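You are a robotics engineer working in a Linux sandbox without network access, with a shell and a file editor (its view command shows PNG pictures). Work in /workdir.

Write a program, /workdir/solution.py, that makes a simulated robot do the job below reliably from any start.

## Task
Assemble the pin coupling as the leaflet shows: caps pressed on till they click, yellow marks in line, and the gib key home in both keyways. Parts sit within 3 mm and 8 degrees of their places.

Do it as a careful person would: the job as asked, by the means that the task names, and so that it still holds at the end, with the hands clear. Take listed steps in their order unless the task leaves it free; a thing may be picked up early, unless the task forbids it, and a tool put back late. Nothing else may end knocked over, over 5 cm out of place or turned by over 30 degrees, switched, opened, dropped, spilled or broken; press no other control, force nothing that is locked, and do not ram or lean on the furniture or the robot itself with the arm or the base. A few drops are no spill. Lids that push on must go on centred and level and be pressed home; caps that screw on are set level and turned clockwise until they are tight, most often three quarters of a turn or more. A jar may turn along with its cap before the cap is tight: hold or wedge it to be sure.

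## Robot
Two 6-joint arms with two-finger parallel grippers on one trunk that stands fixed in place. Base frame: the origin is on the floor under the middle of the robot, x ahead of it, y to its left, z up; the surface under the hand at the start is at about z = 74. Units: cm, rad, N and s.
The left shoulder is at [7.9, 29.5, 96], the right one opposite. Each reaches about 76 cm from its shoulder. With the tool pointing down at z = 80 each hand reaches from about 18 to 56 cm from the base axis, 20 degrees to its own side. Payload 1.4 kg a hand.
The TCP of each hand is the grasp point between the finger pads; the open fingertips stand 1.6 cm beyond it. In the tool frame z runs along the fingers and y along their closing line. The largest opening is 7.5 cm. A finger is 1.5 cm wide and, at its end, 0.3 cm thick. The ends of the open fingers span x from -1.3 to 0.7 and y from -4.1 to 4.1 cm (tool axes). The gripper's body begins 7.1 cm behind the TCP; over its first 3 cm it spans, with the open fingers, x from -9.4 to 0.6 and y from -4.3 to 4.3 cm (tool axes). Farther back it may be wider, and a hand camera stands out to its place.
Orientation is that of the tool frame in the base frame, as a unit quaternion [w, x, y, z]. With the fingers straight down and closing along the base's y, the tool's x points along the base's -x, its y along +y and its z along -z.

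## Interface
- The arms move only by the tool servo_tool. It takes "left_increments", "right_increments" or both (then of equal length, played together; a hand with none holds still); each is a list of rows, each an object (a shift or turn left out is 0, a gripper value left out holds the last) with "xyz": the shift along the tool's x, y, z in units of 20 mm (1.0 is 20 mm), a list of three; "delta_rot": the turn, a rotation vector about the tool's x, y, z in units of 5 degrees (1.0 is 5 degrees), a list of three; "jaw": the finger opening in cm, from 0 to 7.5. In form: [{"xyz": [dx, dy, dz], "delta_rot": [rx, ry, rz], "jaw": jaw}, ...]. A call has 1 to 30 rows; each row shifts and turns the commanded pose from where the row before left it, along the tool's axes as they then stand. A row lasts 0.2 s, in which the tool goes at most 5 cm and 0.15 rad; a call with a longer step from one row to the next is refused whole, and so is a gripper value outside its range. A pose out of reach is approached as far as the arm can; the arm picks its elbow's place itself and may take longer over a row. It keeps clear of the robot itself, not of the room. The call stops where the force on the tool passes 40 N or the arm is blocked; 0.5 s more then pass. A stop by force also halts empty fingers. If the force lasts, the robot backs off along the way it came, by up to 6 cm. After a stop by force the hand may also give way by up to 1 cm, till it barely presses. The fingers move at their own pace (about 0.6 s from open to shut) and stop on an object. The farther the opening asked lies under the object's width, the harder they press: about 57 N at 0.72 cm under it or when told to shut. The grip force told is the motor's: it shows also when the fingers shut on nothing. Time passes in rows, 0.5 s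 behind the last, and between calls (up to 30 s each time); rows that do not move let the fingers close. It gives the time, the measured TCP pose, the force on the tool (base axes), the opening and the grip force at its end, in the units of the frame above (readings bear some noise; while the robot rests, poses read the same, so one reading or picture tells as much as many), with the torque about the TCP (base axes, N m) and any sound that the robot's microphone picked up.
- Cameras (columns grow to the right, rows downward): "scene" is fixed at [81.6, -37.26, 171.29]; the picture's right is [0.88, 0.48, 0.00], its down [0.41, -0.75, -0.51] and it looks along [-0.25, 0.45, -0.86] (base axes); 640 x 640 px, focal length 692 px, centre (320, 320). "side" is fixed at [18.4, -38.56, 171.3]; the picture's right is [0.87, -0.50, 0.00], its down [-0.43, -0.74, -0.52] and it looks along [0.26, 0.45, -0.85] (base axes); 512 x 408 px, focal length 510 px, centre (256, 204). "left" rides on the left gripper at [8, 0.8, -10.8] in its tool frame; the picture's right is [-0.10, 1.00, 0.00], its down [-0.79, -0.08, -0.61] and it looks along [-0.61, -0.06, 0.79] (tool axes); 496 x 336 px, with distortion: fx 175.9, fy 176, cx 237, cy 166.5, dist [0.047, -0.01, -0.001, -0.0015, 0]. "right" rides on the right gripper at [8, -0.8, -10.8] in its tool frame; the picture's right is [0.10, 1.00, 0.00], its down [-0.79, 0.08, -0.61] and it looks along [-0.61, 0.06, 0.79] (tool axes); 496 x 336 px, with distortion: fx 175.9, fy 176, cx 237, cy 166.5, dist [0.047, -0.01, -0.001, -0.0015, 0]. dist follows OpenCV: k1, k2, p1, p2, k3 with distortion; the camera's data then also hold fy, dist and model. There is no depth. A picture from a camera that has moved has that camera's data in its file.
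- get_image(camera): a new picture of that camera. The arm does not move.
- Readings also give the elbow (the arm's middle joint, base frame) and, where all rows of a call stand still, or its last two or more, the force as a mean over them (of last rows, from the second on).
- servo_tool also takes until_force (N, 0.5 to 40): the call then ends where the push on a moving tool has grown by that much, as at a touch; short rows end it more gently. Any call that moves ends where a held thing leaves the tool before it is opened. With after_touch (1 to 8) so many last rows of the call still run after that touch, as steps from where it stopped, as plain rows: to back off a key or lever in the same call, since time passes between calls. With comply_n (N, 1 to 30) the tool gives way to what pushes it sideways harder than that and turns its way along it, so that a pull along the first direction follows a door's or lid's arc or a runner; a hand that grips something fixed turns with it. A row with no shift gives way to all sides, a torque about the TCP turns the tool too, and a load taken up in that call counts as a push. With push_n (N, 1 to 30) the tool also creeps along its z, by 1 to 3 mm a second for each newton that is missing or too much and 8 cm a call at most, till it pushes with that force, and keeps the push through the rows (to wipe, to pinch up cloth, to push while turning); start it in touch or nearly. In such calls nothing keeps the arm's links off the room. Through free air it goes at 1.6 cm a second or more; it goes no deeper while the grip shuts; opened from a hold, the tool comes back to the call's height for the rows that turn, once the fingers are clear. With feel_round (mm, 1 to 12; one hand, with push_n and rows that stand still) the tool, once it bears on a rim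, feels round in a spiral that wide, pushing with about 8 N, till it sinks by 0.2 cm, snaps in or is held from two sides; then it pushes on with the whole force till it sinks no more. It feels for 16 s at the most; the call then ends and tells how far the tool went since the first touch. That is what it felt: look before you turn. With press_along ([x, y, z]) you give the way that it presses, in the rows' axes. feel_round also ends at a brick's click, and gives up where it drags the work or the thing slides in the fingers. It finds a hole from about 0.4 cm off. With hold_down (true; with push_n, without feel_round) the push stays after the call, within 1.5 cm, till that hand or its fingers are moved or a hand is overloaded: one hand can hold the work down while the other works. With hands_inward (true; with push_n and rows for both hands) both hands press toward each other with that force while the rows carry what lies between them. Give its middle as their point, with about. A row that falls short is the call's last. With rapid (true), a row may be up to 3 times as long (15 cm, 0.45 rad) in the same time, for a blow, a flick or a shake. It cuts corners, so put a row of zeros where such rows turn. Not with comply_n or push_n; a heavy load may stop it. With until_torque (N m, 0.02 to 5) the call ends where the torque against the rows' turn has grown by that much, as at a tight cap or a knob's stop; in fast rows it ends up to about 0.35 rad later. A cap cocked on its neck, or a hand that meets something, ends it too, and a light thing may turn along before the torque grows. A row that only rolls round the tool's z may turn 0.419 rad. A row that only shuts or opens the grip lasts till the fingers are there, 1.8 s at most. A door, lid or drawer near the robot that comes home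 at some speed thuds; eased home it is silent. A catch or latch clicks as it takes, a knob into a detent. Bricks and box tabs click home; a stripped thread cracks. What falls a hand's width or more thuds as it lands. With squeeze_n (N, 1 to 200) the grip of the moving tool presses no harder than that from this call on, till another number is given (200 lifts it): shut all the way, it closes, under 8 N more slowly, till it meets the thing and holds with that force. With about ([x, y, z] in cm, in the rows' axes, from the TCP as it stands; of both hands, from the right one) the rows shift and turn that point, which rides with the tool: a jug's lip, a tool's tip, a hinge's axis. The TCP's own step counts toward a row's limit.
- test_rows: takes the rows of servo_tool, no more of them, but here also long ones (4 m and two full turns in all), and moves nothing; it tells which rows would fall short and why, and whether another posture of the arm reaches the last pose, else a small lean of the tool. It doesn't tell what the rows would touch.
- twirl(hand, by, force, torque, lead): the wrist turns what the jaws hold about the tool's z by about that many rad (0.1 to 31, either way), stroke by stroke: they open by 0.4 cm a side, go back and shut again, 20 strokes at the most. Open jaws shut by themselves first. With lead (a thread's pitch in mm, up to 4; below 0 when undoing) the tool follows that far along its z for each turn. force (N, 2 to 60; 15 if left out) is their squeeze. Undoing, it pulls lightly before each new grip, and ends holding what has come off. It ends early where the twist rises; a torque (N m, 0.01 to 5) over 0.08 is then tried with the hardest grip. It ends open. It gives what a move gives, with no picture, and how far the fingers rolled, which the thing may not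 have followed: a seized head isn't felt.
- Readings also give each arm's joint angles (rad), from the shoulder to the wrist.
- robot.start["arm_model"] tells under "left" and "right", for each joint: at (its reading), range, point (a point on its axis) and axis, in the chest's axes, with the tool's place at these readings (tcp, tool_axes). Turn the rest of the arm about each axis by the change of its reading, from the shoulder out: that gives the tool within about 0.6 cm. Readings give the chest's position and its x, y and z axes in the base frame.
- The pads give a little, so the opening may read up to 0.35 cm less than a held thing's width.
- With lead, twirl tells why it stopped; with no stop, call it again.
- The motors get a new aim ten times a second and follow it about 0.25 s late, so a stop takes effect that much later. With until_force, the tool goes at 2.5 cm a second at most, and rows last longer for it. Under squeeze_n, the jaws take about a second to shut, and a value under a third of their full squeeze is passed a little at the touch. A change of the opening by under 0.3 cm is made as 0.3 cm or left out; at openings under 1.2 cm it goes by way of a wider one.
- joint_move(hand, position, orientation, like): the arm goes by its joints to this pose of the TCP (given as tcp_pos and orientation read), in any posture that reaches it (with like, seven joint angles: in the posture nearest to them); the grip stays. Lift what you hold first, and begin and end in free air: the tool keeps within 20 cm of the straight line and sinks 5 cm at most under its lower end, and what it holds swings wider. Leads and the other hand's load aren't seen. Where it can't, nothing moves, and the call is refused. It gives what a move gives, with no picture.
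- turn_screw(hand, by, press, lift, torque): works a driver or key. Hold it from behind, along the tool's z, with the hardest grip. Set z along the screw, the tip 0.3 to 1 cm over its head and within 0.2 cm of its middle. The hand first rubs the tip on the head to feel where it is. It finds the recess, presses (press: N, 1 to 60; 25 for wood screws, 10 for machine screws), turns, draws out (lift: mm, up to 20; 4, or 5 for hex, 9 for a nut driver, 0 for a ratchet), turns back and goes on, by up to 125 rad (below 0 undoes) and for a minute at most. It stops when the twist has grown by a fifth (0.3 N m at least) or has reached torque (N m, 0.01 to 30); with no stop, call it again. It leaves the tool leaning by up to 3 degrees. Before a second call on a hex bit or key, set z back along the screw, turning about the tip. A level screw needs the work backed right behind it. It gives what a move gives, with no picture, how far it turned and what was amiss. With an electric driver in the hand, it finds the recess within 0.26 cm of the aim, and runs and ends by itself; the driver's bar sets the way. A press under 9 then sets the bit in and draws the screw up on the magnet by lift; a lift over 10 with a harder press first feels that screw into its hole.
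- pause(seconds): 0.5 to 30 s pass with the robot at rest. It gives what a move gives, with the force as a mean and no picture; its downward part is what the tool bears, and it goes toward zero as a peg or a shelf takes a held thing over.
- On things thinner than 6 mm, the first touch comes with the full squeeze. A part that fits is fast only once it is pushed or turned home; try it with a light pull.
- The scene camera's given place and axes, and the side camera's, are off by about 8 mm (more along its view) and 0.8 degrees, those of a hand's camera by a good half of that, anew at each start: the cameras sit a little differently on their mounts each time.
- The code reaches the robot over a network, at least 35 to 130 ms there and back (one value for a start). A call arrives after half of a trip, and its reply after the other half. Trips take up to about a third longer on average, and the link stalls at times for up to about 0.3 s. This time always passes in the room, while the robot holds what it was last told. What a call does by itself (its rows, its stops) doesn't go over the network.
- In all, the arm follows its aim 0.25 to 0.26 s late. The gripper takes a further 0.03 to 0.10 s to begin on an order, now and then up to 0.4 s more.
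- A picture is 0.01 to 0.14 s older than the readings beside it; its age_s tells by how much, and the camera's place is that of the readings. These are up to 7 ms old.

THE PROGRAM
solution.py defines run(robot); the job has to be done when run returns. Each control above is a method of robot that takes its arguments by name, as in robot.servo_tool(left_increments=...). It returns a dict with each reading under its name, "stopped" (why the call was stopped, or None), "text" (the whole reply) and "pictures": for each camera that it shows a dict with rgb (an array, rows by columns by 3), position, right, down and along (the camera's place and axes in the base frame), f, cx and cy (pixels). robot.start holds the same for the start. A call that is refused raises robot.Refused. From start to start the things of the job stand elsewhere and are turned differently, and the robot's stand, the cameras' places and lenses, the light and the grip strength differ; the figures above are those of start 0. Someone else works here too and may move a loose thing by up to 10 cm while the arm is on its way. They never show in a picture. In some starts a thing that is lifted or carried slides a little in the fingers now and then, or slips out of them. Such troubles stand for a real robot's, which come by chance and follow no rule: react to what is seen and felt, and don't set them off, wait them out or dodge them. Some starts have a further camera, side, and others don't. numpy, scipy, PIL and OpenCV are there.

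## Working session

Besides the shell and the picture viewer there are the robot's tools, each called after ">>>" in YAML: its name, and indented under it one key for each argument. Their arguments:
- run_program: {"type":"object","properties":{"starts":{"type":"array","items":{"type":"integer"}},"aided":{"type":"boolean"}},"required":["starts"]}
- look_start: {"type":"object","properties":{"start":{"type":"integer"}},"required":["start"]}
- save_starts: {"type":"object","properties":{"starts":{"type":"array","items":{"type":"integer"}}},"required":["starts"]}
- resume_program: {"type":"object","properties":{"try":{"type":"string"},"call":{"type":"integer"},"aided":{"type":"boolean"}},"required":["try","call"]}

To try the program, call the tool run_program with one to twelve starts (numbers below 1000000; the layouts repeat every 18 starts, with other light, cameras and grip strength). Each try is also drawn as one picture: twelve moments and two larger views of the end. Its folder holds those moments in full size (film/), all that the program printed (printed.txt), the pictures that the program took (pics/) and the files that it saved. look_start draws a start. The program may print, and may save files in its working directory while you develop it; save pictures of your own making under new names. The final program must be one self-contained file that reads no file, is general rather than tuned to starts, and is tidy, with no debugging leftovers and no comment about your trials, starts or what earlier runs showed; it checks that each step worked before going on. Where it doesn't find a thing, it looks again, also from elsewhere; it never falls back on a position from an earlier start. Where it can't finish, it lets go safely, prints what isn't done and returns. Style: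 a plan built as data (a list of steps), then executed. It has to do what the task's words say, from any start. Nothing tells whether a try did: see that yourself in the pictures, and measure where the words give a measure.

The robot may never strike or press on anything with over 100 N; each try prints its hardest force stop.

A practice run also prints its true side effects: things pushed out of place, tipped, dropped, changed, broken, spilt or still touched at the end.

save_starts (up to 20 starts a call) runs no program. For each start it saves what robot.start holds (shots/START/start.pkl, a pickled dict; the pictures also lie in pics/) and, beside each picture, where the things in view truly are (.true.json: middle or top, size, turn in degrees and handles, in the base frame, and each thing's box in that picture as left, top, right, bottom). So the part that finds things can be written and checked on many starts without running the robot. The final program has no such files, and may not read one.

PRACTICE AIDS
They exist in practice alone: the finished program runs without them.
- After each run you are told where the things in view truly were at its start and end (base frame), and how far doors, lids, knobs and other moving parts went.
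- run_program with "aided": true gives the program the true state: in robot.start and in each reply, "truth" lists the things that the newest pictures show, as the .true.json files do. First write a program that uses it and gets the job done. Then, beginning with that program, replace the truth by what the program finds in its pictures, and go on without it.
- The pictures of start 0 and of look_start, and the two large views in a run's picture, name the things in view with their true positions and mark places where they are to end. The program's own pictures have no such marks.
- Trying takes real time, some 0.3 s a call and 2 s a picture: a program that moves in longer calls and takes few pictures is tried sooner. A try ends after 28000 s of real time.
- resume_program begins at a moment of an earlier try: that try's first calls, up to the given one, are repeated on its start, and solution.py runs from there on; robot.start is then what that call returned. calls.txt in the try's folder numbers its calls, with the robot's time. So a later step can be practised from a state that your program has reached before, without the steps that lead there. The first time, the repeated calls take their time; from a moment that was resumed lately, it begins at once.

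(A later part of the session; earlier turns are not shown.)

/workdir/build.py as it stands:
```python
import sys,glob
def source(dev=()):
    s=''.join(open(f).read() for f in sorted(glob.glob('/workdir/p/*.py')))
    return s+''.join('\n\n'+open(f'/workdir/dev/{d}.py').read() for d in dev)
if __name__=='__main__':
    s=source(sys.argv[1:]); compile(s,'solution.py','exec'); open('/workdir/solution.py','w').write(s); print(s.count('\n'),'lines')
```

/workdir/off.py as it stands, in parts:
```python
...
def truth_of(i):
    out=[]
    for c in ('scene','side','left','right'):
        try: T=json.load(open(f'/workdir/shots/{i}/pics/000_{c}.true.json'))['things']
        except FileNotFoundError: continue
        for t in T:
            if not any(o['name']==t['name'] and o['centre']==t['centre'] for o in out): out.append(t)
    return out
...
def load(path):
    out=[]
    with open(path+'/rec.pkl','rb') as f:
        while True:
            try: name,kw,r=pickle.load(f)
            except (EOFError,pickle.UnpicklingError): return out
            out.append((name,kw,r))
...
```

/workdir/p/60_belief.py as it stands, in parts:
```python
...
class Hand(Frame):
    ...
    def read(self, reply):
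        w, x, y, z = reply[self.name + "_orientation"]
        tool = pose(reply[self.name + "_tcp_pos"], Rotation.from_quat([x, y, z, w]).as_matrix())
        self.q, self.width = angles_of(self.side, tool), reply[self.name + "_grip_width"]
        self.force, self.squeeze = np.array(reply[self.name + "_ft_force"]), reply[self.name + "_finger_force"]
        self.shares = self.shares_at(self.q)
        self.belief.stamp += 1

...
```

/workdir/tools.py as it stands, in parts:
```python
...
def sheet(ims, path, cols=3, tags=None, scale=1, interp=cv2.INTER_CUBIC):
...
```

```bash
cd /workdir && cat p/60_belief.py p/70_scene.py
```

```text
# ---------------------------------------------------------------- what is known, and how well

class Belief:
    """The joint covariance of the errors of all frames."""

    def __init__(self):
        self.P, self.members, self.stamp = np.zeros((0, 0)), [], 0

    def add(self, member, spread):
        member.at = len(self.P) + np.arange(len(spread))
        self.P = block_diag(self.P, spread)
        self.members.append(member)

    def drop(self, member):
        self.members.remove(member)
        self.P = np.delete(np.delete(self.P, member.at, 0), member.at, 1)
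        for other in self.members:
            if other.at[0] > member.at[0]:
                other.at = other.at - len(member.at)

    def loosen(self, at, spread, keep=1.0):
        self.P[at] *= np.reshape(keep, (-1, 1))
        self.P[:, at] *= keep
        self.P[np.ix_(at, at)] += spread

    def recast(self, at, A):
        """These errors are A times all the errors from now on."""
        self.P[at] = A @ self.P
        self.P[:, at] = self.P @ A.T

    def absorb(self, A, H, g):
        """Learns that H A errors = g, where H is the information."""
        PA = self.P @ A.T
        gain = PA @ np.linalg.inv(np.eye(len(H)) + H @ A @ PA)
        self.P -= gain @ H @ PA.T
        self.P = (self.P + self.P.T) / 2
        errors = gain @ g
        for member in self.members:
            member.correct(errors[member.at])
        self.stamp += 1


class Frame:
    """A pose in a parent frame, or in the base frame if there is none."""

    def __init__(self, belief, local, spread, parent=None):
        self.belief, self.local, self.parent, self.stamp = belief, local, parent, None
        belief.add(self, spread)

    @property
    def T(self):
        if self.stamp != self.belief.stamp:
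            self.world, self.stamp = self.locate(), self.belief.stamp
        return self.world

    def locate(self):
        return self.parent.T @ self.local if self.parent else self.local

    def correct(self, errors):
        self.local = self.local @ twist(errors)

    def rates(self):
        """The twist in the base frame that each error gives this frame."""
        J = self.parent.rates() if self.parent else np.zeros((6, len(self.belief.P)))
        J[:, self.at] += adjoint(self.T)
        return J

    def rates_from(self, other):
        """The same in its own frame, as seen from another."""
        return adjoint(inv(self.T)) @ (self.rates() - (other.rates() if other else 0))

    def doubt(self, other=None):
        A = self.rates_from(other)
        return A @ self.belief.P @ A.T

    def attach(self, parent):
        """From now on it moves with that parent."""
        self.belief.recast(self.at, self.rates_from(parent))
        self.local, self.parent = inv(parent.T) @ self.T if parent else self.T, parent

    def copy(self):
        """A frame that stays where this one is now."""
        twin = Frame(self.belief, self.T, np.zeros((6, 6)))
        self.belief.recast(twin.at, self.rates_from(None))
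        return twin

    def loosen(self, spread):
        self.belief.loosen(self.at, spread)

    def reset(self, local, spread, parent=None):
        """Forgets what was known of it."""
        self.belief.loosen(self.at, spread, 0.0)
        self.local, self.parent = local, parent
        self.belief.stamp += 1


class Thing(Frame):
    def __init__(self, belief, kind, local, spread, parent=None):
        super().__init__(belief, local, spread, parent)
        self.kind, self.state, self.merit = kind, "loose" if kind.width else "fixed", 0.0
        self.turn_known = kind is not SHAFT

    @property
    def middle(self):
        return carry(self.T, self.kind.shape.middle)


DRIFT = np.radians([0.1, 0.12, 0.15, 0.25, 0.25, 0.25])     # how far each joint strays from the model with posture
JITTER = np.radians([0.06, 0.04, 0.04, 0.06, 0.05, 0.05])   # and from one move to the next
FRICTION = np.radians([0.04, 0.18, 0.18, 0.3, 0.2, 0.25])   # how far its reading trails the command
PLAY = np.radians([0.15, 0, 0, 0, 0, 0])                    # how far the link trails the reading


class Hand(Frame):
    """The true tool frame of one arm. Its errors: 6 joint offsets, 4 sags and 6 passing joint errors."""

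    def __init__(self, belief, name, reply):
        super().__init__(belief, None, np.diag(np.r_[np.radians([2] * 6 + [1.2] * 4), DRIFT] ** 2))
        self.name, self.side = name, SIDES[name]
        self.errors, self.play, self.lead, self.held = np.zeros(16), np.zeros(6), np.zeros(6), None
        self.read(reply)
        self.aim = self.q.copy()
        self.camera = Frame(belief, mount_of(self.side), spread_of(0.3, 0.3, 0.3, 0.45, 0.45, 0.45), self)

    def read(self, reply):
        w, x, y, z = reply[self.name + "_orientation"]
        tool = pose(reply[self.name + "_tcp_pos"], Rotation.from_quat([x, y, z, w]).as_matrix())
        self.q, self.width = angles_of(self.side, tool), reply[self.name + "_grip_width"]
        self.force, self.squeeze = np.array(reply[self.name + "_ft_force"]), reply[self.name + "_finger_force"]
        self.shares = self.shares_at(self.q)
        self.belief.stamp += 1

    def shares_at(self, q):
        """How each of the arm's errors adds to each joint's angle."""
        tool, places, axes = chain(self.side, q)
        return np.c_[np.eye(6), np.eye(6)[:, 1:5] * sag_rates(places, axes, tool), np.eye(6)]

    @property
    def true_q(self):
        return self.q + self.shares @ self.errors - self.play

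    def locate(self):
        tool, self.places, self.axes = chain(self.side, self.true_q)
        return tool

    def correct(self, errors):
        self.errors = self.errors + errors

    def rates(self):
        self.locate()
        J = np.zeros((6, len(self.belief.P)))
        J[:, self.at] = np.r_[np.cross(self.places, self.axes).T, self.axes.T] @ self.shares
        return J

    def stir(self, travel, strain=1.0):
        """After a move in which the joints went that far, the passing errors are known less well."""
        keep = 0.97 * math.exp(-norm(travel) / 0.6)
        self.errors[10:] *= keep
        self.belief.loosen(self.at[10:], np.diag((1 - keep ** 2) * DRIFT ** 2 + (strain * JITTER) ** 2), keep)
        self.belief.stamp += 1

    def reading_for(self, q):
        """What the joints read, but for their play, when they truly stand at q."""
        return q - self.shares_at(q - self.shares @ self.errors) @ self.errors

    def leeway_at(self, q):
        """How far from their limits the joints read when they truly stand at q."""
        return leeway(q - self.shares @ self.errors)

    @property
    def shape(self):
        return gripper(round(self.width, 2))


def arm_balls(side, q):
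    """Balls that take in an arm: x, y, z and radius."""
    tool, places, _ = chain(side, q)
    links = [(places[1], places[2], 4.5), (places[2], places[3], 5.5), (places[3], places[4], 5.0),
             (places[4], carry(tool, (-4.4, 0, -7)), 5.5)]
    balls = [np.r_[a + (b - a) * s, r] for a, b, r in links for s in np.linspace(0, 1, int(norm(b - a) / 4) + 2)]
    hand = [(-1.5, 0, -2, 3.8), (-4.4, 4, -6.5, 4.5), (-4.4, -4, -6.5, 4.5), (3.5, 0, -12, 1.8), (8.4, 0, -11.8, 2.5)]
    return np.array(balls + [np.r_[carry(tool, b[:3]), b[3]] for b in hand])


def arm_shape(side, q):
    """An arm's links up to the wrist, roughly, in the base frame."""
    places = chain(side, q)[1]
    star = 5.0 * np.vstack([np.eye(3), -np.eye(3), unit(block((-1, 1), (-1, 1), (-1, 1)).corners)])
    return Shape(*[Hull(np.vstack([a + star, b + star])) for a, b in zip(places[1:4], places[2:5])])


# ---------------------------------------------------------------- the scene

GOOD_RATE, MOST_SURPRISE = 0.35, 30
GOOD_MERIT, FAIR_MERIT, SURE_MERIT = 1.0, 1.25, 1.7


class Scene:
    """The things and the hands, kept up to date from pictures."""

    def __init__(self, robot):
        self.robot, self.belief, self.things, self.table_colours = robot, Belief(), [], {}
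        self.ends = (-56.0, 56.0)     # how far the table is known to go to the right and to the left
        self.hands = {name: Hand(self.belief, name, robot.start) for name in SIDES}
        self.cameras = {name: hand.camera for name, hand in self.hands.items()}
        for name, picture in robot.start["pictures"].items():
            if name not in self.cameras:
                axes = Rotation.from_matrix(np.c_[picture["right"], picture["down"], picture["along"]])
                self.cameras[name] = Frame(self.belief, pose(picture["position"], axes.as_matrix()),
                                           spread_of(0.7, 0.7, 1.3, 0.7, 0.7, 0.7))

    def all(self, *kinds):
        return [thing for thing in self.things if thing.kind in kinds]

    def lacks(self, kinds):
        return [kind for kind in kinds if sum(thing.merit > FAIR_MERIT for thing in self.all(kind)) < kind.count]

    def add(self, kind, local, spread, parent=None):
        self.things.append(Thing(self.belief, kind, local, spread, parent))
        return self.things[-1]

    def forget(self, thing):
        self.things.remove(thing)
        self.belief.drop(thing)

    def ground_at(self, point):
        """The height of the fixed things' top at a point."""
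        heights = [TABLE]
        for thing in self.all(*FIXTURES):
            over = carry(inv(thing.T), [[*point[:2], TABLE + 50]])
            for solid in thing.kind.shape.solids:
                near, far = solid.span(over, -Z[None], 0)
                heights += [TABLE + 50 - near[0]] * bool(far[0] > near[0])
        return max(heights)

    def grounds(self, view, uv, height):
        """The heights of the surfaces on which a thing may stand whose middle, that high over them, shows there."""
        levels = TABLE + np.array([0, PLATE_TOP, 1.17, 2.0, FLANGE_TOP])
        return [z for z in levels if any(abs(self.ground_at(p) - z) < 0.15 for p in view.on_plane(uv + disc(3, 3), z + height))]

    def placed(self, but=None):
        return [(thing.kind.shape, thing.T) for thing in self.things if thing is not but]

    def picture(self, camera, picture=None, keep=False):
        """Takes a picture. One to keep gets a frame of its own, which stays when the hand moves on."""
        frame = self.cameras[camera]
        view = View(picture or self.robot.get_image(camera=camera)["pictures"][camera], frame.copy() if keep else frame)
        shapes = [(hand.shape, hand.T) for hand in self.hands.values()]
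        shapes += [(arm_shape(hand.side, hand.true_q), pose()) for name, hand in self.hands.items() if name != camera]
        view.robot = [(shape, inv(view.frame.T) @ T) for shape, T in shapes]
        view.balance(view.paint(shapes + self.placed(), 4), self.table_colours.get(camera))
        self.table_colours[camera] = view.table_colour
        return view

    def blockers(self, view, shape, T, but=None):
        return view.before(shape, T, self.placed(but) + view.robot_shapes())

    def sight(self, view, thing):
        """Fits a thing in a picture and learns from the fit if it is sound."""
        shape, A = thing.kind.shape, thing.rates_from(view.frame)
        fit = view.fit(shape, thing.T, A @ self.belief.P @ A.T, self.blockers(view, shape, thing.T, thing))
        if fit and fit.rate > GOOD_RATE and fit.surprise < MOST_SURPRISE:
            self.belief.absorb(A, fit.H, fit.g)
            return fit
        return None

    def sight_fingers(self, view, hand):
        A = hand.rates_from(view.frame)
        fit = view.fit(hand.shape, hand.T, A @ self.belief.P @ A.T, [])
        if fit and fit.rate > GOOD_RATE:
            self.belief.absorb(A, fit.H, fit.g)
        return fit
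```

```bash
cd /workdir && cat p/72_search.py p/74_room.py p/80_motion.py
```

```text
# ---------------------------------------------------------------- finding things

def resting(kind, middle, tilt, yaw, ground):
    """The pose of a thing at rest on the ground with its middle over that point."""
    R = turn(yaw * Z) @ turn(tilt * Y)
    return pose(np.r_[(middle - R @ kind.shape.middle)[:2], ground - (kind.shape.corners @ R[2]).min()], R)


def level_spread(T, shift, yaw, lean=0.15, rise=0.015):
    """The spread, in the frame T, of a thing that may be shifted and turned on a level ground."""
    return spread_in(pose(R=T[:3, :3].T), spread_of(shift, shift, rise, lean, lean, yaw))


class Search:
    """Finds what is missing from the scene in some pictures."""

    def __init__(self, scene, views):
        self.scene, self.views, self.masks = scene, views, {}

    def unexplained(self, view):
        """How surely each pixel shows something that isn't known yet."""
        if self.masks.get(view, (None,))[0] != self.scene.belief.stamp:
            known = view.paint(self.scene.placed() + view.robot_shapes(), 2)
            self.masks[view] = self.scene.belief.stamp, view.colours["any"] * ~known
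        return self.masks[view][1]

    def spots(self, view, thinnest, thickest):
        """The middles of unexplained patches on the table whose half widths lie in a range."""
        mask = (self.unexplained(view) > 0.5).astype(np.uint8)
        _, labels, stats, _ = cv2.connectedComponentsWithStats(1 - mask, connectivity=4)
        depth = cv2.distanceTransform(mask | (stats[labels, 4] < 300), cv2.DIST_L2, 5)
        depth = cv2.GaussianBlur(depth, (0, 0), 0.8)
        uv = np.argwhere((depth >= cv2.dilate(depth, np.ones((7, 7)))) & (depth > 1))[:, ::-1]
        found, around = [], np.linspace(0, 2 * math.pi, 24, endpoint=False)
        for u, v in sorted(uv, key=lambda at: -depth[at[1], at[0]]):
            p = view.on_plane((u, v), TABLE + 1)[0]
            half = depth[v, u] / view.scale(p)
            rim = (u, v) + (2 * depth[v, u] + 3) * np.c_[np.cos(around), np.sin(around)]
            if (15 < p[0] < 90 and abs(p[1]) < 70 and thinnest < half < thickest
                    and view.read(view.colours["any"], rim).min() < 0.3
                    and all(math.hypot(u - a, v - b) > 2.5 * depth[b, a] for a, b in found)):
                found.append((u, v))
                yield np.array([u, v], float), half

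    def merit(self, view, kind, T, but=None):
        """How well a picture bears out such a thing at T, from about 0 to 2, and how much that counts."""
        shape = kind.shape
        blockers = self.scene.blockers(view, shape, T, but)
        line, core = view.outline(shape, T, blockers, 2.0), carry(T, shape.core)
        core = view.pixels(core[view.sees(core, blockers)])
        if len(line.uv) < 8 or len(core) < 15:
            return 0.0, 0.0
        fill = (ramp(view.read(view.colours["any"], core).mean(), 0.1, 0.7)
                * ramp(view.read(view.colours[kind.colour], core).mean(), 0.05, 0.35))
        hull = cv2.convexHull(view.pixels(carry(T, shape.corners)).astype(np.float32))[:, 0]
        rim = np.vstack([hull + s * (np.roll(hull, 1, 0) - hull) for s in (0.17, 0.5, 0.83)])
        lengths = np.tile(norm(np.roll(hull, 1, 0) - hull, axis=1), 3)
        out = np.tile(unit(hull - np.roll(hull, 1, 0))[:, ::-1] * (1, -1), (3, 1))
        halo = view.read(self.unexplained(view), rim + 3 * out) @ lengths / lengths.sum()
        merit = view.agreement(line, blur=0.6) + fill - halo
        if kind.mark and view.sees(carry(T, [kind.mark]), blockers)[0]:
            merit += 0.5 * (view.read(view.colours["tan"], view.pixels(carry(T, kind.mark) + np.c_[disc(0.3, 0.3), np.zeros(5)])).max() - 1)
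        return merit, line.share ** 2 * min(view.scale(T[:3, 3]) / 6, 2) ** 2

    def joint_merit(self, kind, T, source=None):
        """The mean merit in all pictures of a pose that was found in one of them."""
        merits = []
        for view in self.views:
            at = T
            if view is not source and view.shows(view.pixels(carry(T, kind.shape.middle))):
                line = view.outline(kind.shape, T, self.scene.blockers(view, kind.shape, T), 2.5)
                if len(line.uv) >= 8:
                    spread = 2 * spread_in(inv(T) @ source.frame.T, source.frame.doubt(view.frame)) if source else 0
                    at = view.sweep(T, line, spread + spread_of(0.12, 0.12, 0.12, 0, 0, 0))[0]
            merits.append(self.merit(view, kind, at))
        merits, weights = np.array(merits).T
        return merits @ weights / (weights.sum() + 0.03)

    def guesses(self, view, kind, uv, tilts):
        """The poses of such a thing that suit a spot best, with their merits."""
        ranked = []
        for tilt in map(rad, tilts):
            height = carry(resting(kind, np.zeros(3), tilt, 0, 0), kind.shape.middle)[2]
            for ground in self.scene.grounds(view, uv, height) if kind.width else [TABLE]:
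                middle = view.on_plane(uv, ground + height)[0]
                for yaw in np.radians(np.arange(0, 360, 10 if kind.shape.radius > 4 else 20) if tilt or kind.mark or kind.sockets else [0]):
                    T = resting(kind, middle, tilt, yaw, ground)
                    line = view.outline(kind.shape, T, self.scene.blockers(view, kind.shape, T), 3.0)
                    if len(line.uv) >= 6:
                        T, score = view.sweep(T, line, level_spread(T, 0.25 * kind.shape.radius + 0.2, 0))
                        ranked.append((score * line.share ** 0.3, tilt, T))
        ranked.sort(key=lambda entry: -entry[0])
        for _, tilt, T in ranked[:8 if kind.mark else 3]:
            spread = level_spread(T, 0.4, 6, *((6, 0.2) if tilt else ()))
            fit = view.fit(kind.shape, T, spread, self.scene.blockers(view, kind.shape, T))
            if fit:
                yield self.merit(view, kind, fit.seen)[0], fit.T, tilt

    def explain(self, view, uv, half, kinds):
        """Adds the thing that accounts best for a spot, if one does."""
        patch = uv + disc(math.ceil(half * view.scale(view.on_plane(uv, TABLE)[0])), 1)
        kinds = [kind for kind in kinds if view.read(view.colours[kind.colour], patch).mean() > 0.25]
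        best = GOOD_MERIT, None, None, None
        for rests in (slice(0, 1), slice(1, None)):
            for kind in kinds if best[0] < SURE_MERIT else ():
                guesses = list(self.guesses(view, kind, uv, kind.rests[rests]))
                for merit, T, tilt in guesses:
                    if merit > max(GOOD_MERIT, max(guess[0] for guess in guesses) - 0.2):
                        best = max(best, (self.joint_merit(kind, T, view), kind, T, tilt), key=lambda entry: entry[0])
        merit, kind, T, tilt = best
        if kind:
            self.admit(kind, T, level_spread(T, 1.5, 6, *((6, 0.2) if tilt else ())), merit, view)

    def admit(self, kind, T, spread, merit, source=None):
        thing = self.scene.add(kind, T, spread)
        thing.merit = merit
        for view in sorted(self.views, key=lambda other: other is not source):
            self.scene.sight(view, thing)
        return thing

    def find(self, kinds, thinnest, thickest):
        for view in self.views:
            for uv, half in list(self.spots(view, thinnest, thickest)):
                if self.scene.lacks(kinds) and view.read(self.unexplained(view), uv + disc(4, 1)).mean() > 0.1:
                    self.explain(view, uv, half, kinds)

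    def find_table(self):
        """Finds the table's ends, and the leaflet as the place of its size where no picture shows the table."""
        grid = np.stack(np.meshgrid(np.arange(10, 110), np.arange(-90, 90), TABLE, indexing="ij"), -1)[:, :, 0]
        bare = np.zeros(grid.shape[:2], np.float32)
        for view in self.views:
            uv = view.pixels(grid)
            bare = np.maximum(bare, view.shows(uv) * (1 - view.read(view.colours["any"], uv)))
        wide = grid[0, (bare > 0.8).sum(0) > 12, 1]
        self.scene.ends = wide.min() + 1, wide.max() - 1
        x, y = np.mgrid[-30:31, -30:31].astype(np.float32)
        best = 0.5, None
        for yaw in np.radians(np.arange(0, 360, 3)):
            u, v = x * math.cos(yaw) + y * math.sin(yaw), abs(y * math.cos(yaw) - x * math.sin(yaw))
            under, around = (u > 0) & (u < 12) & (v < 21.2), (u > -3) & (u < 12) & (v < 24)
            around &= ~under
            match = cv2.filter2D(bare, -1, around / around.sum() - under / under.sum(), borderType=cv2.BORDER_CONSTANT)
            at = grid[np.unravel_index(match.argmax(), match.shape)]
            if match.max() > best[0] and at[:2] @ (math.cos(yaw), math.sin(yaw)) > 0:
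                best = match.max(), pose(at, turn(yaw * Z))
        if best[1] is not None:
            self.admit(LEAFLET, best[1], level_spread(best[1], 1.5, 2), SURE_MERIT)

    def find_in_racks(self):
        """Looks for the things that the racks are made for."""
        for rack in self.scene.all(*FIXTURES):
            for x, z, name in rack.kind.sockets:
                kind, at = next(kind for kind in PARTS if kind.name == name), rack.T @ pose((x, 0, z))
                if all(norm(thing.T[:3, 3] - at[:3, 3]) > 1 for thing in self.scene.all(kind)):
                    poses = [at @ pose(R=turn(rad(yaw) * Z)) for yaw in (range(0, 360, 15) if kind.keyed else [0])]
                    merit, T = max(((self.joint_merit(kind, T), T) for T in poses), key=lambda entry: entry[0])
                    if merit > FAIR_MERIT:
                        self.admit(kind, T, level_spread(T, 0.25, 12, 2 if kind.keyed else 0.15, 0.03), merit)

    def find_all(self):
        self.find([BASE, UPPER], 2, 9)
        if not self.scene.all(LEAFLET):
            self.find_table()
        self.find([PIN_RACK, WASHER_RACK, KEY_RACK], 1.3, 6)
        self.find_in_racks()
        self.find([SHAFT, CENTRING, PIN, BUFFER, CAP], 0.2, 2)


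# ---------------------------------------------------------------- room to move in

STAND = Shape(block((-20, 16.5), (-44, 44), (0, 86)), block((-20, 11), (-36, 36), (0, 130)))
ARM_GAP = 2.5       # between the balls of the two arms
TRAVEL_GAP = 1.5    # round a travelling hand


class Room:
    """What the hands have to keep clear of, as it stands now."""

    def __init__(self, scene, but=None):
        placed = [(STAND, pose())] + [(thing.kind.shape, thing.T) for thing in scene.things
                                      if thing is not but and thing.state != "held"]
        self.shapes = [(shape, inv(T)) for shape, T in placed]
        self.middles = np.array([carry(T, shape.middle) for shape, T in placed])
        self.radii = np.array([shape.radius for shape, _ in placed])
        self.right_end, self.left_end = scene.ends

    def gap(self, points, need):
        """The least room to spare, up to 3 cm, round points that each need some."""
        _, y, z = points.T
        gap = min(3.0, (np.minimum(z - TABLE, np.minimum(self.left_end - y, y - self.right_end)) - need).min())
        near = cdist(self.middles, points) < self.radii[:, None] + need + gap
        for i in np.flatnonzero(near.any(1)):
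            shape, back = self.shapes[i]
            gap = min(gap, (shape.distance(carry(back, points[near[i]])) - (need + 0 * y)[near[i]]).min())
        return gap

    def hand_gap(self, T, width):
        return self.gap(carry(T, hand_points(width)), hand_skin()[:, 4])


def hand_points(width):
    return hand_skin()[:, :3] + np.outer(hand_skin()[:, 3] * width / 2, Y)


def balls_gap(a, b):
    return (cdist(a[:, :3], b[:, :3]) - a[:, 3:] - b[:, 3]).min()


def straight(side, start, end, step=0.5):
    """The joint angles along a straight move."""
    shift, spin = end[:3, 3] - start[:3, 3], turn_of(start[:3, :3].T @ end[:3, :3])
    n = max(1, math.ceil(norm(shift) / step), math.ceil(norm(spin) / 0.1))
    return [angles_of(side, pose(start[:3, 3] + s * shift, start[:3, :3] @ turn(s * spin))) for s in np.arange(1, n + 1) / n]


def raised(hand, T, height):
    """A pose lifted to at least that height, and drawn toward the shoulder as far as it then has to be."""
    inward = unit((root_of(hand.side) - T[:3, 3]) * (1, 1, 0))
    for back in (0, 1, 2, 4, 7, 11, -3, -6):
        lifted = shifted(T, max(0, height - T[2, 3]) * Z + back * inward)
        if hand.leeway_at(angles_of(hand.side, lifted)) > 0.02:
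            return lifted
    return T


def paced(side, corners):
    """A way through joint angles, its corners rounded and cut into rows that start and end gently."""
    for _ in range(2):
        corners = [corners[0]] + [a + s * (b - a) for a, b in zip(corners, corners[1:]) for s in (0.25, 0.75)] + [corners[-1]]
    poses = [chain(side, q)[0] for q in corners]
    steps = [twist_of(inv(a) @ b) for a, b in zip(poses, poses[1:])]
    gone = np.cumsum([0] + [max(norm(d[:3]) / 3.6, norm(d[3:]) / 0.12) + 1e-6 for d in steps])
    pace = np.cumsum([0.5] + [1] * max(0, math.ceil(gone[-1] - 1.4)) + [0.6, 0.3])
    return list(np.array([np.interp(pace * gone[-1] / pace[-1], gone, q) for q in np.transpose(corners)]).T)


def find_way(room, hand, other, goal, width):
    """Rows of joint angles that take a hand to a pose clear of everything, or None."""
    balls = arm_balls(other.side, other.true_q)

    def gap_at(q):
        T = chain(hand.side, q)[0]
        gap = min(room.hand_gap(T, width), balls_gap(arm_balls(hand.side, q), balls) - ARM_GAP + TRAVEL_GAP)
        if hand.held:
            gap = min(gap, room.gap(carry(T @ hand.held.local, hand.held.kind.shape.skin), 0.0))
        return gap, T[:3, 3]

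    start, end = hand.true_q, angles_of(hand.side, goal)
    ends = [gap_at(start), gap_at(end)]

    def is_clear(q):
        gap, p = gap_at(q)
        return gap > min([TRAVEL_GAP] + [room_there - 0.1 + 0.15 * norm(p - there) for room_there, there in ends])

    top, drawn_in = max(hand.T[2, 3], goal[2, 3]), angles_of(hand.side, park_of(hand.side))
    for height, by_park in [(h, False) for h in (0, top + 2, top + 5, top + 9, top + 14)] + [(top + 5, True), (top + 12, True)]:
        vias = [angles_of(hand.side, raised(hand, T, height)) for T in (hand.T, goal)]
        corners = [start, vias[0]] + [drawn_in] * by_park + [vias[1], end]
        way = paced(hand.side, [q for a, b in zip(corners, corners[1:]) for q in np.linspace(a, b, 4)[:-1]] + [end])
        if all(is_clear(q) for a, b in zip([start] + way, way) for q in ((a + b) / 2, b)):
            return way
    return None


def park_of(side):
    return pose((33, 33 * side, 99), attitude(0, rad(10)))


def looking_at(hand, point, bearing, dip, distance, tilt=None, aside=0.0):
    """The tool's pose whose camera sees a point along that bearing and dip, clear of the fingers."""
    R = attitude(bearing + aside, rad(72) - dip if tilt is None else tilt)
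    eye = point - distance * (turn(bearing * Z) @ turn(dip * Y))[:, 0]
    return pose(eye - R @ hand.camera.local[:3, 3], R)


# ---------------------------------------------------------------- moving

class Trouble(Exception):
    """A step didn't go as it should."""


class Motion:
    """Moves the hands to true poses, making up for the arms' errors, friction and play."""

    def __init__(self, robot, scene):
        self.robot, self.scene, self.reply = robot, scene, robot.start

    def other(self, hand):
        return next(other for other in self.scene.hands.values() if other is not hand)

    def play(self, hand, way, jaw=None, pushing=False, **options):
        """Takes a hand through true joint angles. Returns whether it got through unstopped."""
        for at in range(0, len(way), 30):
            if not self.play_rows(hand, way[at:at + 30], jaw, pushing, options):
                return False
        return True

    def play_rows(self, hand, way, jaw, pushing, options):
        rows, q, aim, lead, play, before = [], hand.true_q, hand.aim, hand.lead, hand.play, hand.q
        strain = (hand.aim - hand.lead - hand.q) * pushing
        for target in way:
            lead = np.clip(lead + 8 * (target - q), -FRICTION, FRICTION)
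            last_play, play = play, np.clip(play + 8 * (target - q), -PLAY, PLAY)
            last_reading, reading = q - hand.shares @ hand.errors + last_play, hand.reading_for(target) + play
            step = twist_of(inv(chain(hand.side, aim)[0]) @ chain(hand.side, reading + lead + strain)[0])
            rows.append({"xyz": (step[:3] / 2).tolist(), "delta_rot": (np.degrees(step[3:]) / 5).tolist()})
            q, aim = target, reading + lead + strain
        if jaw is not None:
            rows[0]["jaw"] = jaw
        self.take(self.robot.servo_tool(**{hand.name + "_increments": rows}, **options))
        through = not self.reply["stopped"] and norm(hand.q - aim) < 0.1
        hand.lead, hand.aim = lead, aim
        hand.play = np.clip(last_play + hand.q - (last_reading if through and len(way) > 1 else before), -PLAY, PLAY)
        if not through or not pushing:
            hand.aim = aim + (hand.q + lead - aim) * (0.75 if through and norm(hand.q - before) < 0.03 else 1)
        hand.stir(hand.q - before)
        return through

    def take(self, reply):
        self.reply = reply
        for hand in self.scene.hands.values():
            hand.read(reply)

    def jaw(self, hand, width, **options):
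        self.take(self.robot.servo_tool(**{hand.name + "_increments": [{"jaw": float(np.clip(width, 0, 7.5))}]}, **options))

    def line(self, hand, T, step=1.0, **options):
        way = straight(hand.side, hand.T, T, step)
        if min(hand.leeway_at(q) for q in way) < -0.01:
            raise Trouble("out of reach")
        return self.play(hand, way, **options)

    def settle(self, hand, T, within=0.05):
        """Goes to a pose close by, in as many small moves as it takes."""
        for _ in range(4):
            off = twist_of(inv(hand.T) @ T)
            if norm(off[:3]) < within and norm(off[3:]) < 0.2 * within:
                break
            self.line(hand, T)

    def travel(self, hand, T, jaw=None):
        """Goes to a pose by a clear way; the other hand makes room if it has to."""
        other = self.other(hand)
        for _ in range(3):
            way = find_way(Room(self.scene), hand, other, T, max(hand.width, jaw or 0))
            if way and self.play(hand, way, jaw) and norm(hand.T[:3, 3] - T[:3, 3]) < 1.5:
                return
            if norm(other.T[:3, 3] - park_of(other.side)[:3, 3]) > 3:
                self.play(other, find_way(Room(self.scene), other, hand, park_of(other.side), other.width) or [])
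        raise Trouble(f"no way for the {hand.name} hand")
```

```bash
cd /workdir && cat dev/rec.py dev/survey.py off.py t8.py t5.py tools.py; ls runs
```

```text
import pickle, time, traceback
np.set_printoptions(precision=2, suppress=True, linewidth=200)
class Recorder:
    def __init__(s, robot):
        s.robot, s.Refused, s.start, s.f = robot, robot.Refused, robot.start, open("rec.pkl", "wb")
        s.n = 0
        s.put("start", {}, robot.start)
    def put(s, name, kw, r):
        r = dict(r)
        if r.get("pictures"):
            r["pictures"] = {c: {**p, "rgb": cv2.imencode(".png", p["rgb"], [cv2.IMWRITE_PNG_COMPRESSION, 1])[1]} for c, p in r["pictures"].items()}
        pickle.dump((name, kw, r), s.f); s.f.flush()
    def __getattr__(s, name):
        def call(**kw):
            s.n += 1
            try:
                r = getattr(s.robot, name)(**kw)
            except s.Refused as e:
                s.put(name, kw, {"refused": str(e)}); raise
            s.put(name, kw, r)
            return r
        return call
def run(robot):
    robot = Recorder(robot)
    S = Scene(robot); M = Motion(robot, S)
    views = [S.picture(c, robot.start["pictures"][c]) for c in ("scene", "side", "left", "right") if c in robot.start["pictures"]]
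    Search(S, views).find([BASE, UPPER], 2, 9)
    base = S.all(BASE)[0]
    for hand in S.hands.values():
        M.travel(hand, park_of(hand.side))
    for hand in S.hands.values():
        for dx, dy in ((0, 0), (-10, 20), (10, 18), (8, 40), (-8, 40)):
            p = np.array([base.T[0, 3] + dx, base.T[1, 3] + dy * hand.side, TABLE + 2])
            b = azimuth(p - root_of(hand.side))
            for dip, dist in ((50, 27), (42, 30), (60, 25), (35, 34), (70, 24)):
                T = looking_at(hand, p, b, rad(dip), dist)
                if hand.leeway_at(angles_of(hand.side, T)) > 0.1 and Room(S).hand_gap(T, 7.5) > 2 and T[2, 3] > 87:
                    t0 = M.reply["clock"] if "clock" in M.reply else 0
                    M.travel(hand, T)
                    e = twist_of(inv(T) @ hand.T)
                    v = S.picture(hand.name); S.sight_fingers(v, hand); f = S.sight(v, base)
                    print(hand.name, dx, dy, dip, round(M.reply["clock"] - t0, 1), e[:3], bool(f), file=open("log.txt", "a"))
                    break
        M.travel(hand, park_of(hand.side))
    for c in ("scene", "side"):
        if c in S.cameras: S.picture(c)
import sys,pickle,json,time
sys.path.insert(0,'/workdir')
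from build import source
from tools import sheet
exec(compile(source(),'solution.py','exec'))
open('/workdir/v/solution.py','w').write(source())
np.set_printoptions(precision=2,suppress=True,linewidth=200)
def draw(view,placed,S=2,box=None,flip=False,blockers=None,colour=(0,255,0)):
    im=(255*(view.rgb/255.)**0.7).astype(np.uint8)
    x0,y0,x1,y1=box or (0,0,*view.size)
    x0,y0=max(int(x0),0),max(int(y0),0)
    im=np.ascontiguousarray(im[y0:int(y1),x0:int(x1)])
    if S>20: S=S/max(im.shape[:2])
    im=cv2.resize(im,None,fx=S,fy=S,interpolation=cv2.INTER_CUBIC)
    for sh,T in placed:
        if not(sh.rims or sh.lines): continue
        l=view.outline(sh,T,view.before(sh,T,[x for x in (blockers or placed) if x[0] is not sh or not np.allclose(x[1],T)]),max(1.0,5/S))
        for u in l.uv: cv2.circle(im,tuple((((u-[x0,y0]+0.5)*S-0.5)*16).astype(int).tolist()),10,colour,-1,cv2.LINE_AA,4)
    return im[::-1,::-1] if flip else im
def around(view,p,r):
    u=view.pixels(np.array(p,float)); k=view.scale(np.array(p,float))*r
    return (u[0]-k,u[1]-k,u[0]+k,u[1]+k)
class R: pass
NAMES={'drive pin':PIN,'brass pin washer':WASHER,'rubber buffer':BUFFER,'keywayed shaft':SHAFT,'gib key':KEY,'centring piece':CENTRING,'upper coupling half':UPPER}
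def truth_of(i):
    out=[]
    for c in ('scene','side','left','right'):
        try: T=json.load(open(f'/workdir/shots/{i}/pics/000_{c}.true.json'))['things']
        except FileNotFoundError: continue
        for t in T:
            if not any(o['name']==t['name'] and o['centre']==t['centre'] for o in out): out.append(t)
    return out
def report(S,truth):
    txt=[];worst=0
    pairs=[(min(S.all(NAMES.get(t['name'],CAP)),key=lambda x:norm(x.middle-t['centre'])).middle,t['centre']) for t in truth if S.all(NAMES.get(t['name'],CAP))]
    pairs=np.array([p for p in pairs if norm(p[0]-p[1])<3]); M=np.eye(4)
    if len(pairs)>2:
        for _ in range(3):
            a,b=pairs[:,0,:2],pairs[:,1,:2]; w=1/(0.1+norm(carry(M,pairs[:,0])[:,:2]-b,axis=1)**2); ca,cb=w@a/w.sum(),w@b/w.sum()
            an=math.atan2(w@((a-ca)[:,0]*(b-cb)[:,1]-(a-ca)[:,1]*(b-cb)[:,0]),w@((a-ca)*(b-cb)).sum(1))
            M=pose(np.r_[cb,0])@pose(R=turn(an*Z))@pose(-np.r_[ca,0])
    truth=[{**t,'centre':carry(inv(M),t['centre']).round(2),'yaw':t['yaw']-deg(azimuth(M[:3,0]))} for t in truth]
    for t in truth:
        k=NAMES.get(t['name'],CAP); c=[x for x in S.all(k)]
        if not c: txt.append(f"no {k.name}"); continue
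        x=min(c,key=lambda x:norm(x.middle-t['centre'])); d=norm(x.middle-t['centre']); tilt=deg(angle_between(x.T[:3,2],Z))
        if d>1.2: txt.append(f"miss {k.name} {t['centre']} tilt {t['tilt']}"); continue
        worst=max(worst,d)
        if abs(tilt-t['tilt'])>8 and not(k.two_way and abs(180-tilt-t['tilt'])<8): txt.append(f"tilt {k.name} {tilt:.0f} vs {t['tilt']}")
        if k in(UPPER,KEY) or (k is SHAFT and x.turn_known):
            e=deg(wrap(azimuth(x.T[:3,1])-rad(t['yaw'])))
            if abs(e)>4: txt.append(f"yaw {k.name} {e:.0f}")
    lack={k.name:k.count-len(S.all(k)) for k in FIXTURES+PARTS+(LEAFLET,) if len(S.all(k))!=k.count}
    return f"worst {worst:.2f} lack {lack} {txt} low {[(t.kind.name,round(float(t.merit),2)) for t in S.things if t.merit<1.3]}"
def load(path):
    out=[]
    with open(path+'/rec.pkl','rb') as f:
        while True:
            try: name,kw,r=pickle.load(f)
            except (EOFError,pickle.UnpicklingError): return out
            out.append((name,kw,r))
def unpack(r):
    r=dict(r)
    if r.get('pictures'): r['pictures']={c:{**p,'rgb':cv2.imdecode(p['rgb'],cv2.IMREAD_COLOR)} for c,p in r['pictures'].items()}
    return r
class Fake:
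    "kinematic stand-in: rows are followed exactly; pictures are the start's"
    class Refused(Exception): pass
    def __init__(s,start):
        s.start=start; s.r={k:v for k,v in start.items() if k!='pictures'}; s.T={}
        for n in SIDES:
            w,x,y,z=start[n+'_orientation']; s.T[n]=pose(start[n+'_tcp_pos'],Rotation.from_quat([x,y,z,w]).as_matrix())
    def get_image(s,camera): return {'pictures':{camera:s.start['pictures'][camera]}}
    def servo_tool(s,**kw):
        for n in SIDES:
            for row in kw.get(n+'_increments',[]):
                d=np.r_[np.array(row.get('xyz',[0,0,0]))*2,np.radians(np.array(row.get('delta_rot',[0,0,0]))*5)]
                assert norm(d[:3])<5 and norm(d[3:])<.15,d
                s.T[n]=s.T[n]@twist(d); s.r['clock']+=.2
                if 'jaw' in row: s.r[n+'_grip_width']=row['jaw']
            x,y,z,w=Rotation.from_matrix(s.T[n][:3,:3]).as_quat(); s.r[n+'_orientation']=[w,x,y,z]; s.r[n+'_tcp_pos']=s.T[n][:3,3].tolist()
        s.r['clock']+=.5
        return dict(s.r)
exec(open('/workdir/off.py').read())
import glob
V='-v' in sys.argv
if V:
    jm=Search.joint_merit
    def j(self,kind,T,src=None):
        m=jm(self,kind,T,src)
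        if src: print('   ',kind.name,T[:3,3],'tilt',round(deg(angle_between(T[:3,2],Z))),'view',self.views.index(src),'joint',round(m,2))
        return m
    Search.joint_merit=j
    ex=Search.explain
    def e(self,view,uv,half,kinds):
        print('spot',self.views.index(view),uv,view.on_plane(uv,75)[0],round(half,2)); ex(self,view,uv,half,kinds)
    Search.explain=e
def survey(st):
    rec=load(glob.glob(f'/workdir/runs/00[78]_start{st}')[0])
    r=R(); r.start=unpack(rec[0][2]); S=Scene(r)
    views=[S.picture(c,r.start['pictures'][c],c in SIDES) for c in ('scene','side','left','right') if c in r.start['pictures']]
    Search(S,views).find([BASE,UPPER],2,9)
    for name,kw,rep in rec[1:]:
        if name=='servo_tool':
            for h in S.hands.values():
                q=h.q; h.read(rep)
                if h.name+'_increments' in kw: h.play=np.clip(h.play+h.q-q,-PLAY,PLAY); h.stir(h.q-q)
        else:
            c=kw['camera']; v=S.picture(c,unpack(rep)['pictures'][c],c in SIDES)
            if c in SIDES: S.sight_fingers(v,S.hands[c]); views.append(v)
            else: views.insert(0,v)
            for t in S.things: S.sight(v,t)
    return S,views
if __name__=='__main__':
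  ims=[]
  for st in [int(a) for a in sys.argv[1:] if a[0]!='-']:
    t=time.time(); S,views=survey(st); t1=time.time()
    Search(S,views).find_all()
    print(st,st%18,round(t1-t),round(time.time()-t1),S.all(BASE)[0].T[:2,3],np.round(S.ends-S.all(BASE)[0].T[1,3]),[np.round(l.T[:2,3]) for l in S.all(LEAFLET)],report(S,truth_of(st%18)),flush=True)
    ims+=[draw(v,S.placed(),660) for v in (views if V else views[:1])]
  sheet(ims[:18],'v/a.png',3)
exec(open('/workdir/off.py').read())
ims=[]
V='-v' in sys.argv
if V:
    jm=Search.joint_merit
    def j(self,kind,T,src):
        m=jm(self,kind,T,src); print('   ',kind.name,T[:3,3],'tilt',round(deg(angle_between(T[:3,2],Z))),'view',self.views.index(src),round(self.merit(src,kind,T)[0],2),'joint',round(m,2)); return m
    Search.joint_merit=j
    ex=Search.explain
    def e(self,view,uv,half,kinds):
        print('spot',self.views.index(view),uv,view.on_plane(uv,75)[0],round(half,2)); ex(self,view,uv,half,kinds)
    Search.explain=e
for st in [int(a) for a in sys.argv[1:] if a[0]!='-']:
    r=R(); r.start=pickle.load(open(f'/workdir/shots/{st}/start.pkl','rb'))
    S=Scene(r); t=[time.time()]
    views=[S.picture(c,r.start['pictures'][c]) for c in ('scene','side','left','right') if c in r.start['pictures']]
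    se=Search(S,views)
    se.find([BASE,UPPER],2,9); t.append(time.time())
    se.find([PIN_RACK,WASHER_RACK,KEY_RACK],1.3,6); t.append(time.time())
    se.find([SHAFT,CENTRING,PIN,BUFFER,CAP],.2,2); t.append(time.time())
    print(st,np.diff(t),S.all(BASE)[0].T[:2,3],round(deg(azimuth(S.all(BASE)[0].T[:3,0]))),report(S,[x for x in truth_of(st) if 'washer' not in x['name'] and 'key' not in x['name'][-4:]]),flush=True)
    ims+=[draw(v,S.placed(),960) for v in views[:4 if V else 1]]
sheet(ims[:4],'v/a.png',2)
import pickle, numpy as np, cv2
from PIL import Image
def sheet(ims, path, cols=3, tags=None, scale=1, interp=cv2.INTER_CUBIC):
    ims=[cv2.resize(i,None,fx=scale,fy=scale,interpolation=interp) if scale!=1 else i.copy() for i in ims]
    h=max(i.shape[0] for i in ims);w=max(i.shape[1] for i in ims)
    rows=(len(ims)+cols-1)//cols
    S=np.zeros((rows*h,cols*w,3),np.uint8)
    for k,i in enumerate(ims):
        i=np.ascontiguousarray(i)
        if tags: cv2.putText(i,str(tags[k]),(3,14),0,0.45,(255,255,0),1,cv2.LINE_AA)
        S[k//cols*h:k//cols*h+i.shape[0],k%cols*w:k%cols*w+i.shape[1]]=i
    Image.fromarray(S).save(path)
002_start1
003_start0
004_start0
005_start0
005_start13
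005_start16
005_start6
006_start16
007_start19
007_start22
007_start23
007_start24
007_start26
007_start28
007_start30
007_start31
007_start33
```

View /workdir/start0/pics/000_scene.png

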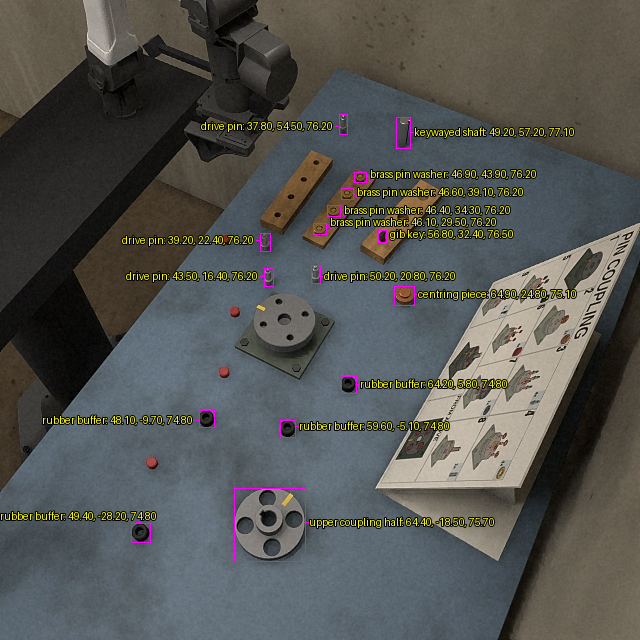

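```bash
cd /workdir && python3 - <<'E'
exec(open('off.py').read())
ims=[]
for i in range(18):
    s=pickle.load(open(f'shots/{i}/start.pkl','rb'))
    im=s['pictures']['scene']['rgb']; ims.append((255*(im/255.)**.7).astype(np.uint8)[100:560])
sheet(ims[:9],'v/a.png',3,tags=list(range(9)))
sheet(ims[9:],'v/b.png',3,tags=list(range(9,18)))
for i in (0,2):
  for t in truth_of(i): print(i,t['name'],t['centre'],t['yaw'],t['tilt'])
E
```

```text
0 drive pin [50.2, 20.8, 76.2] 7.0 0
0 brass pin washer [46.9, 43.9, 76.2] -93.0 0
0 rubber buffer [64.2, 5.8, 74.8] -58.0 0
0 drive pin [37.8, 54.5, 76.2] -46.0 0
0 brass pin washer [46.6, 39.1, 76.2] -93.0 0
0 rubber buffer [49.4, -28.2, 74.8] 151.0 0
0 drive pin [39.2, 22.4, 76.2] -52.0 0
0 brass pin washer [46.4, 34.3, 76.2] -93.0 0
0 rubber buffer [59.6, -5.1, 74.8] 113.0 0
0 drive pin [43.5, 16.4, 76.2] -126.0 0
0 brass pin washer [46.1, 29.5, 76.2] -93.0 0
0 rubber buffer [48.1, -9.7, 74.8] 7.0 0
0 centring piece [64.9, 24.8, 75.1] 125.0 0
0 upper coupling half [64.4, -18.5, 75.7] 171.0 0
0 keywayed shaft [49.2, 57.2, 77.1] 2.0 0
0 gib key [56.8, 32.4, 76.5] -99.0 2
2 drive pin [58.6, -6.1, 76.2] -134.0 0
2 brass pin washer [39.4, 27.2, 76.2] -85.0 0
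2 rubber buffer [53.7, 5.2, 74.8] -130.0 0
2 drive pin [46.2, 4.6, 76.2] -156.0 0
2 brass pin washer [39.8, 22.4, 76.2] -85.0 0
2 rubber buffer [36.1, -4.9, 74.8] 32.0 0
2 drive pin [60.1, 23.0, 76.2] -34.0 0
2 brass pin washer [40.3, 17.6, 76.2] -85.0 0
2 rubber buffer [53.9, -44.6, 74.8] 145.0 0
2 drive pin [60.1, 5.5, 76.2] -39.0 0
2 brass pin washer [40.7, 12.9, 76.2] -85.0 0
2 rubber buffer [34.2, -48.9, 74.8] -142.0 0
2 centring piece [49.1, 10.7, 75.1] -34.0 0
2 upper coupling half [34.1, -21.8, 75.7] 179.0 0
2 keywayed shaft [39.3, 2.7, 77.1] 25.0 0
2 gib key [53.4, 12.7, 76.5] -92.0 2
```

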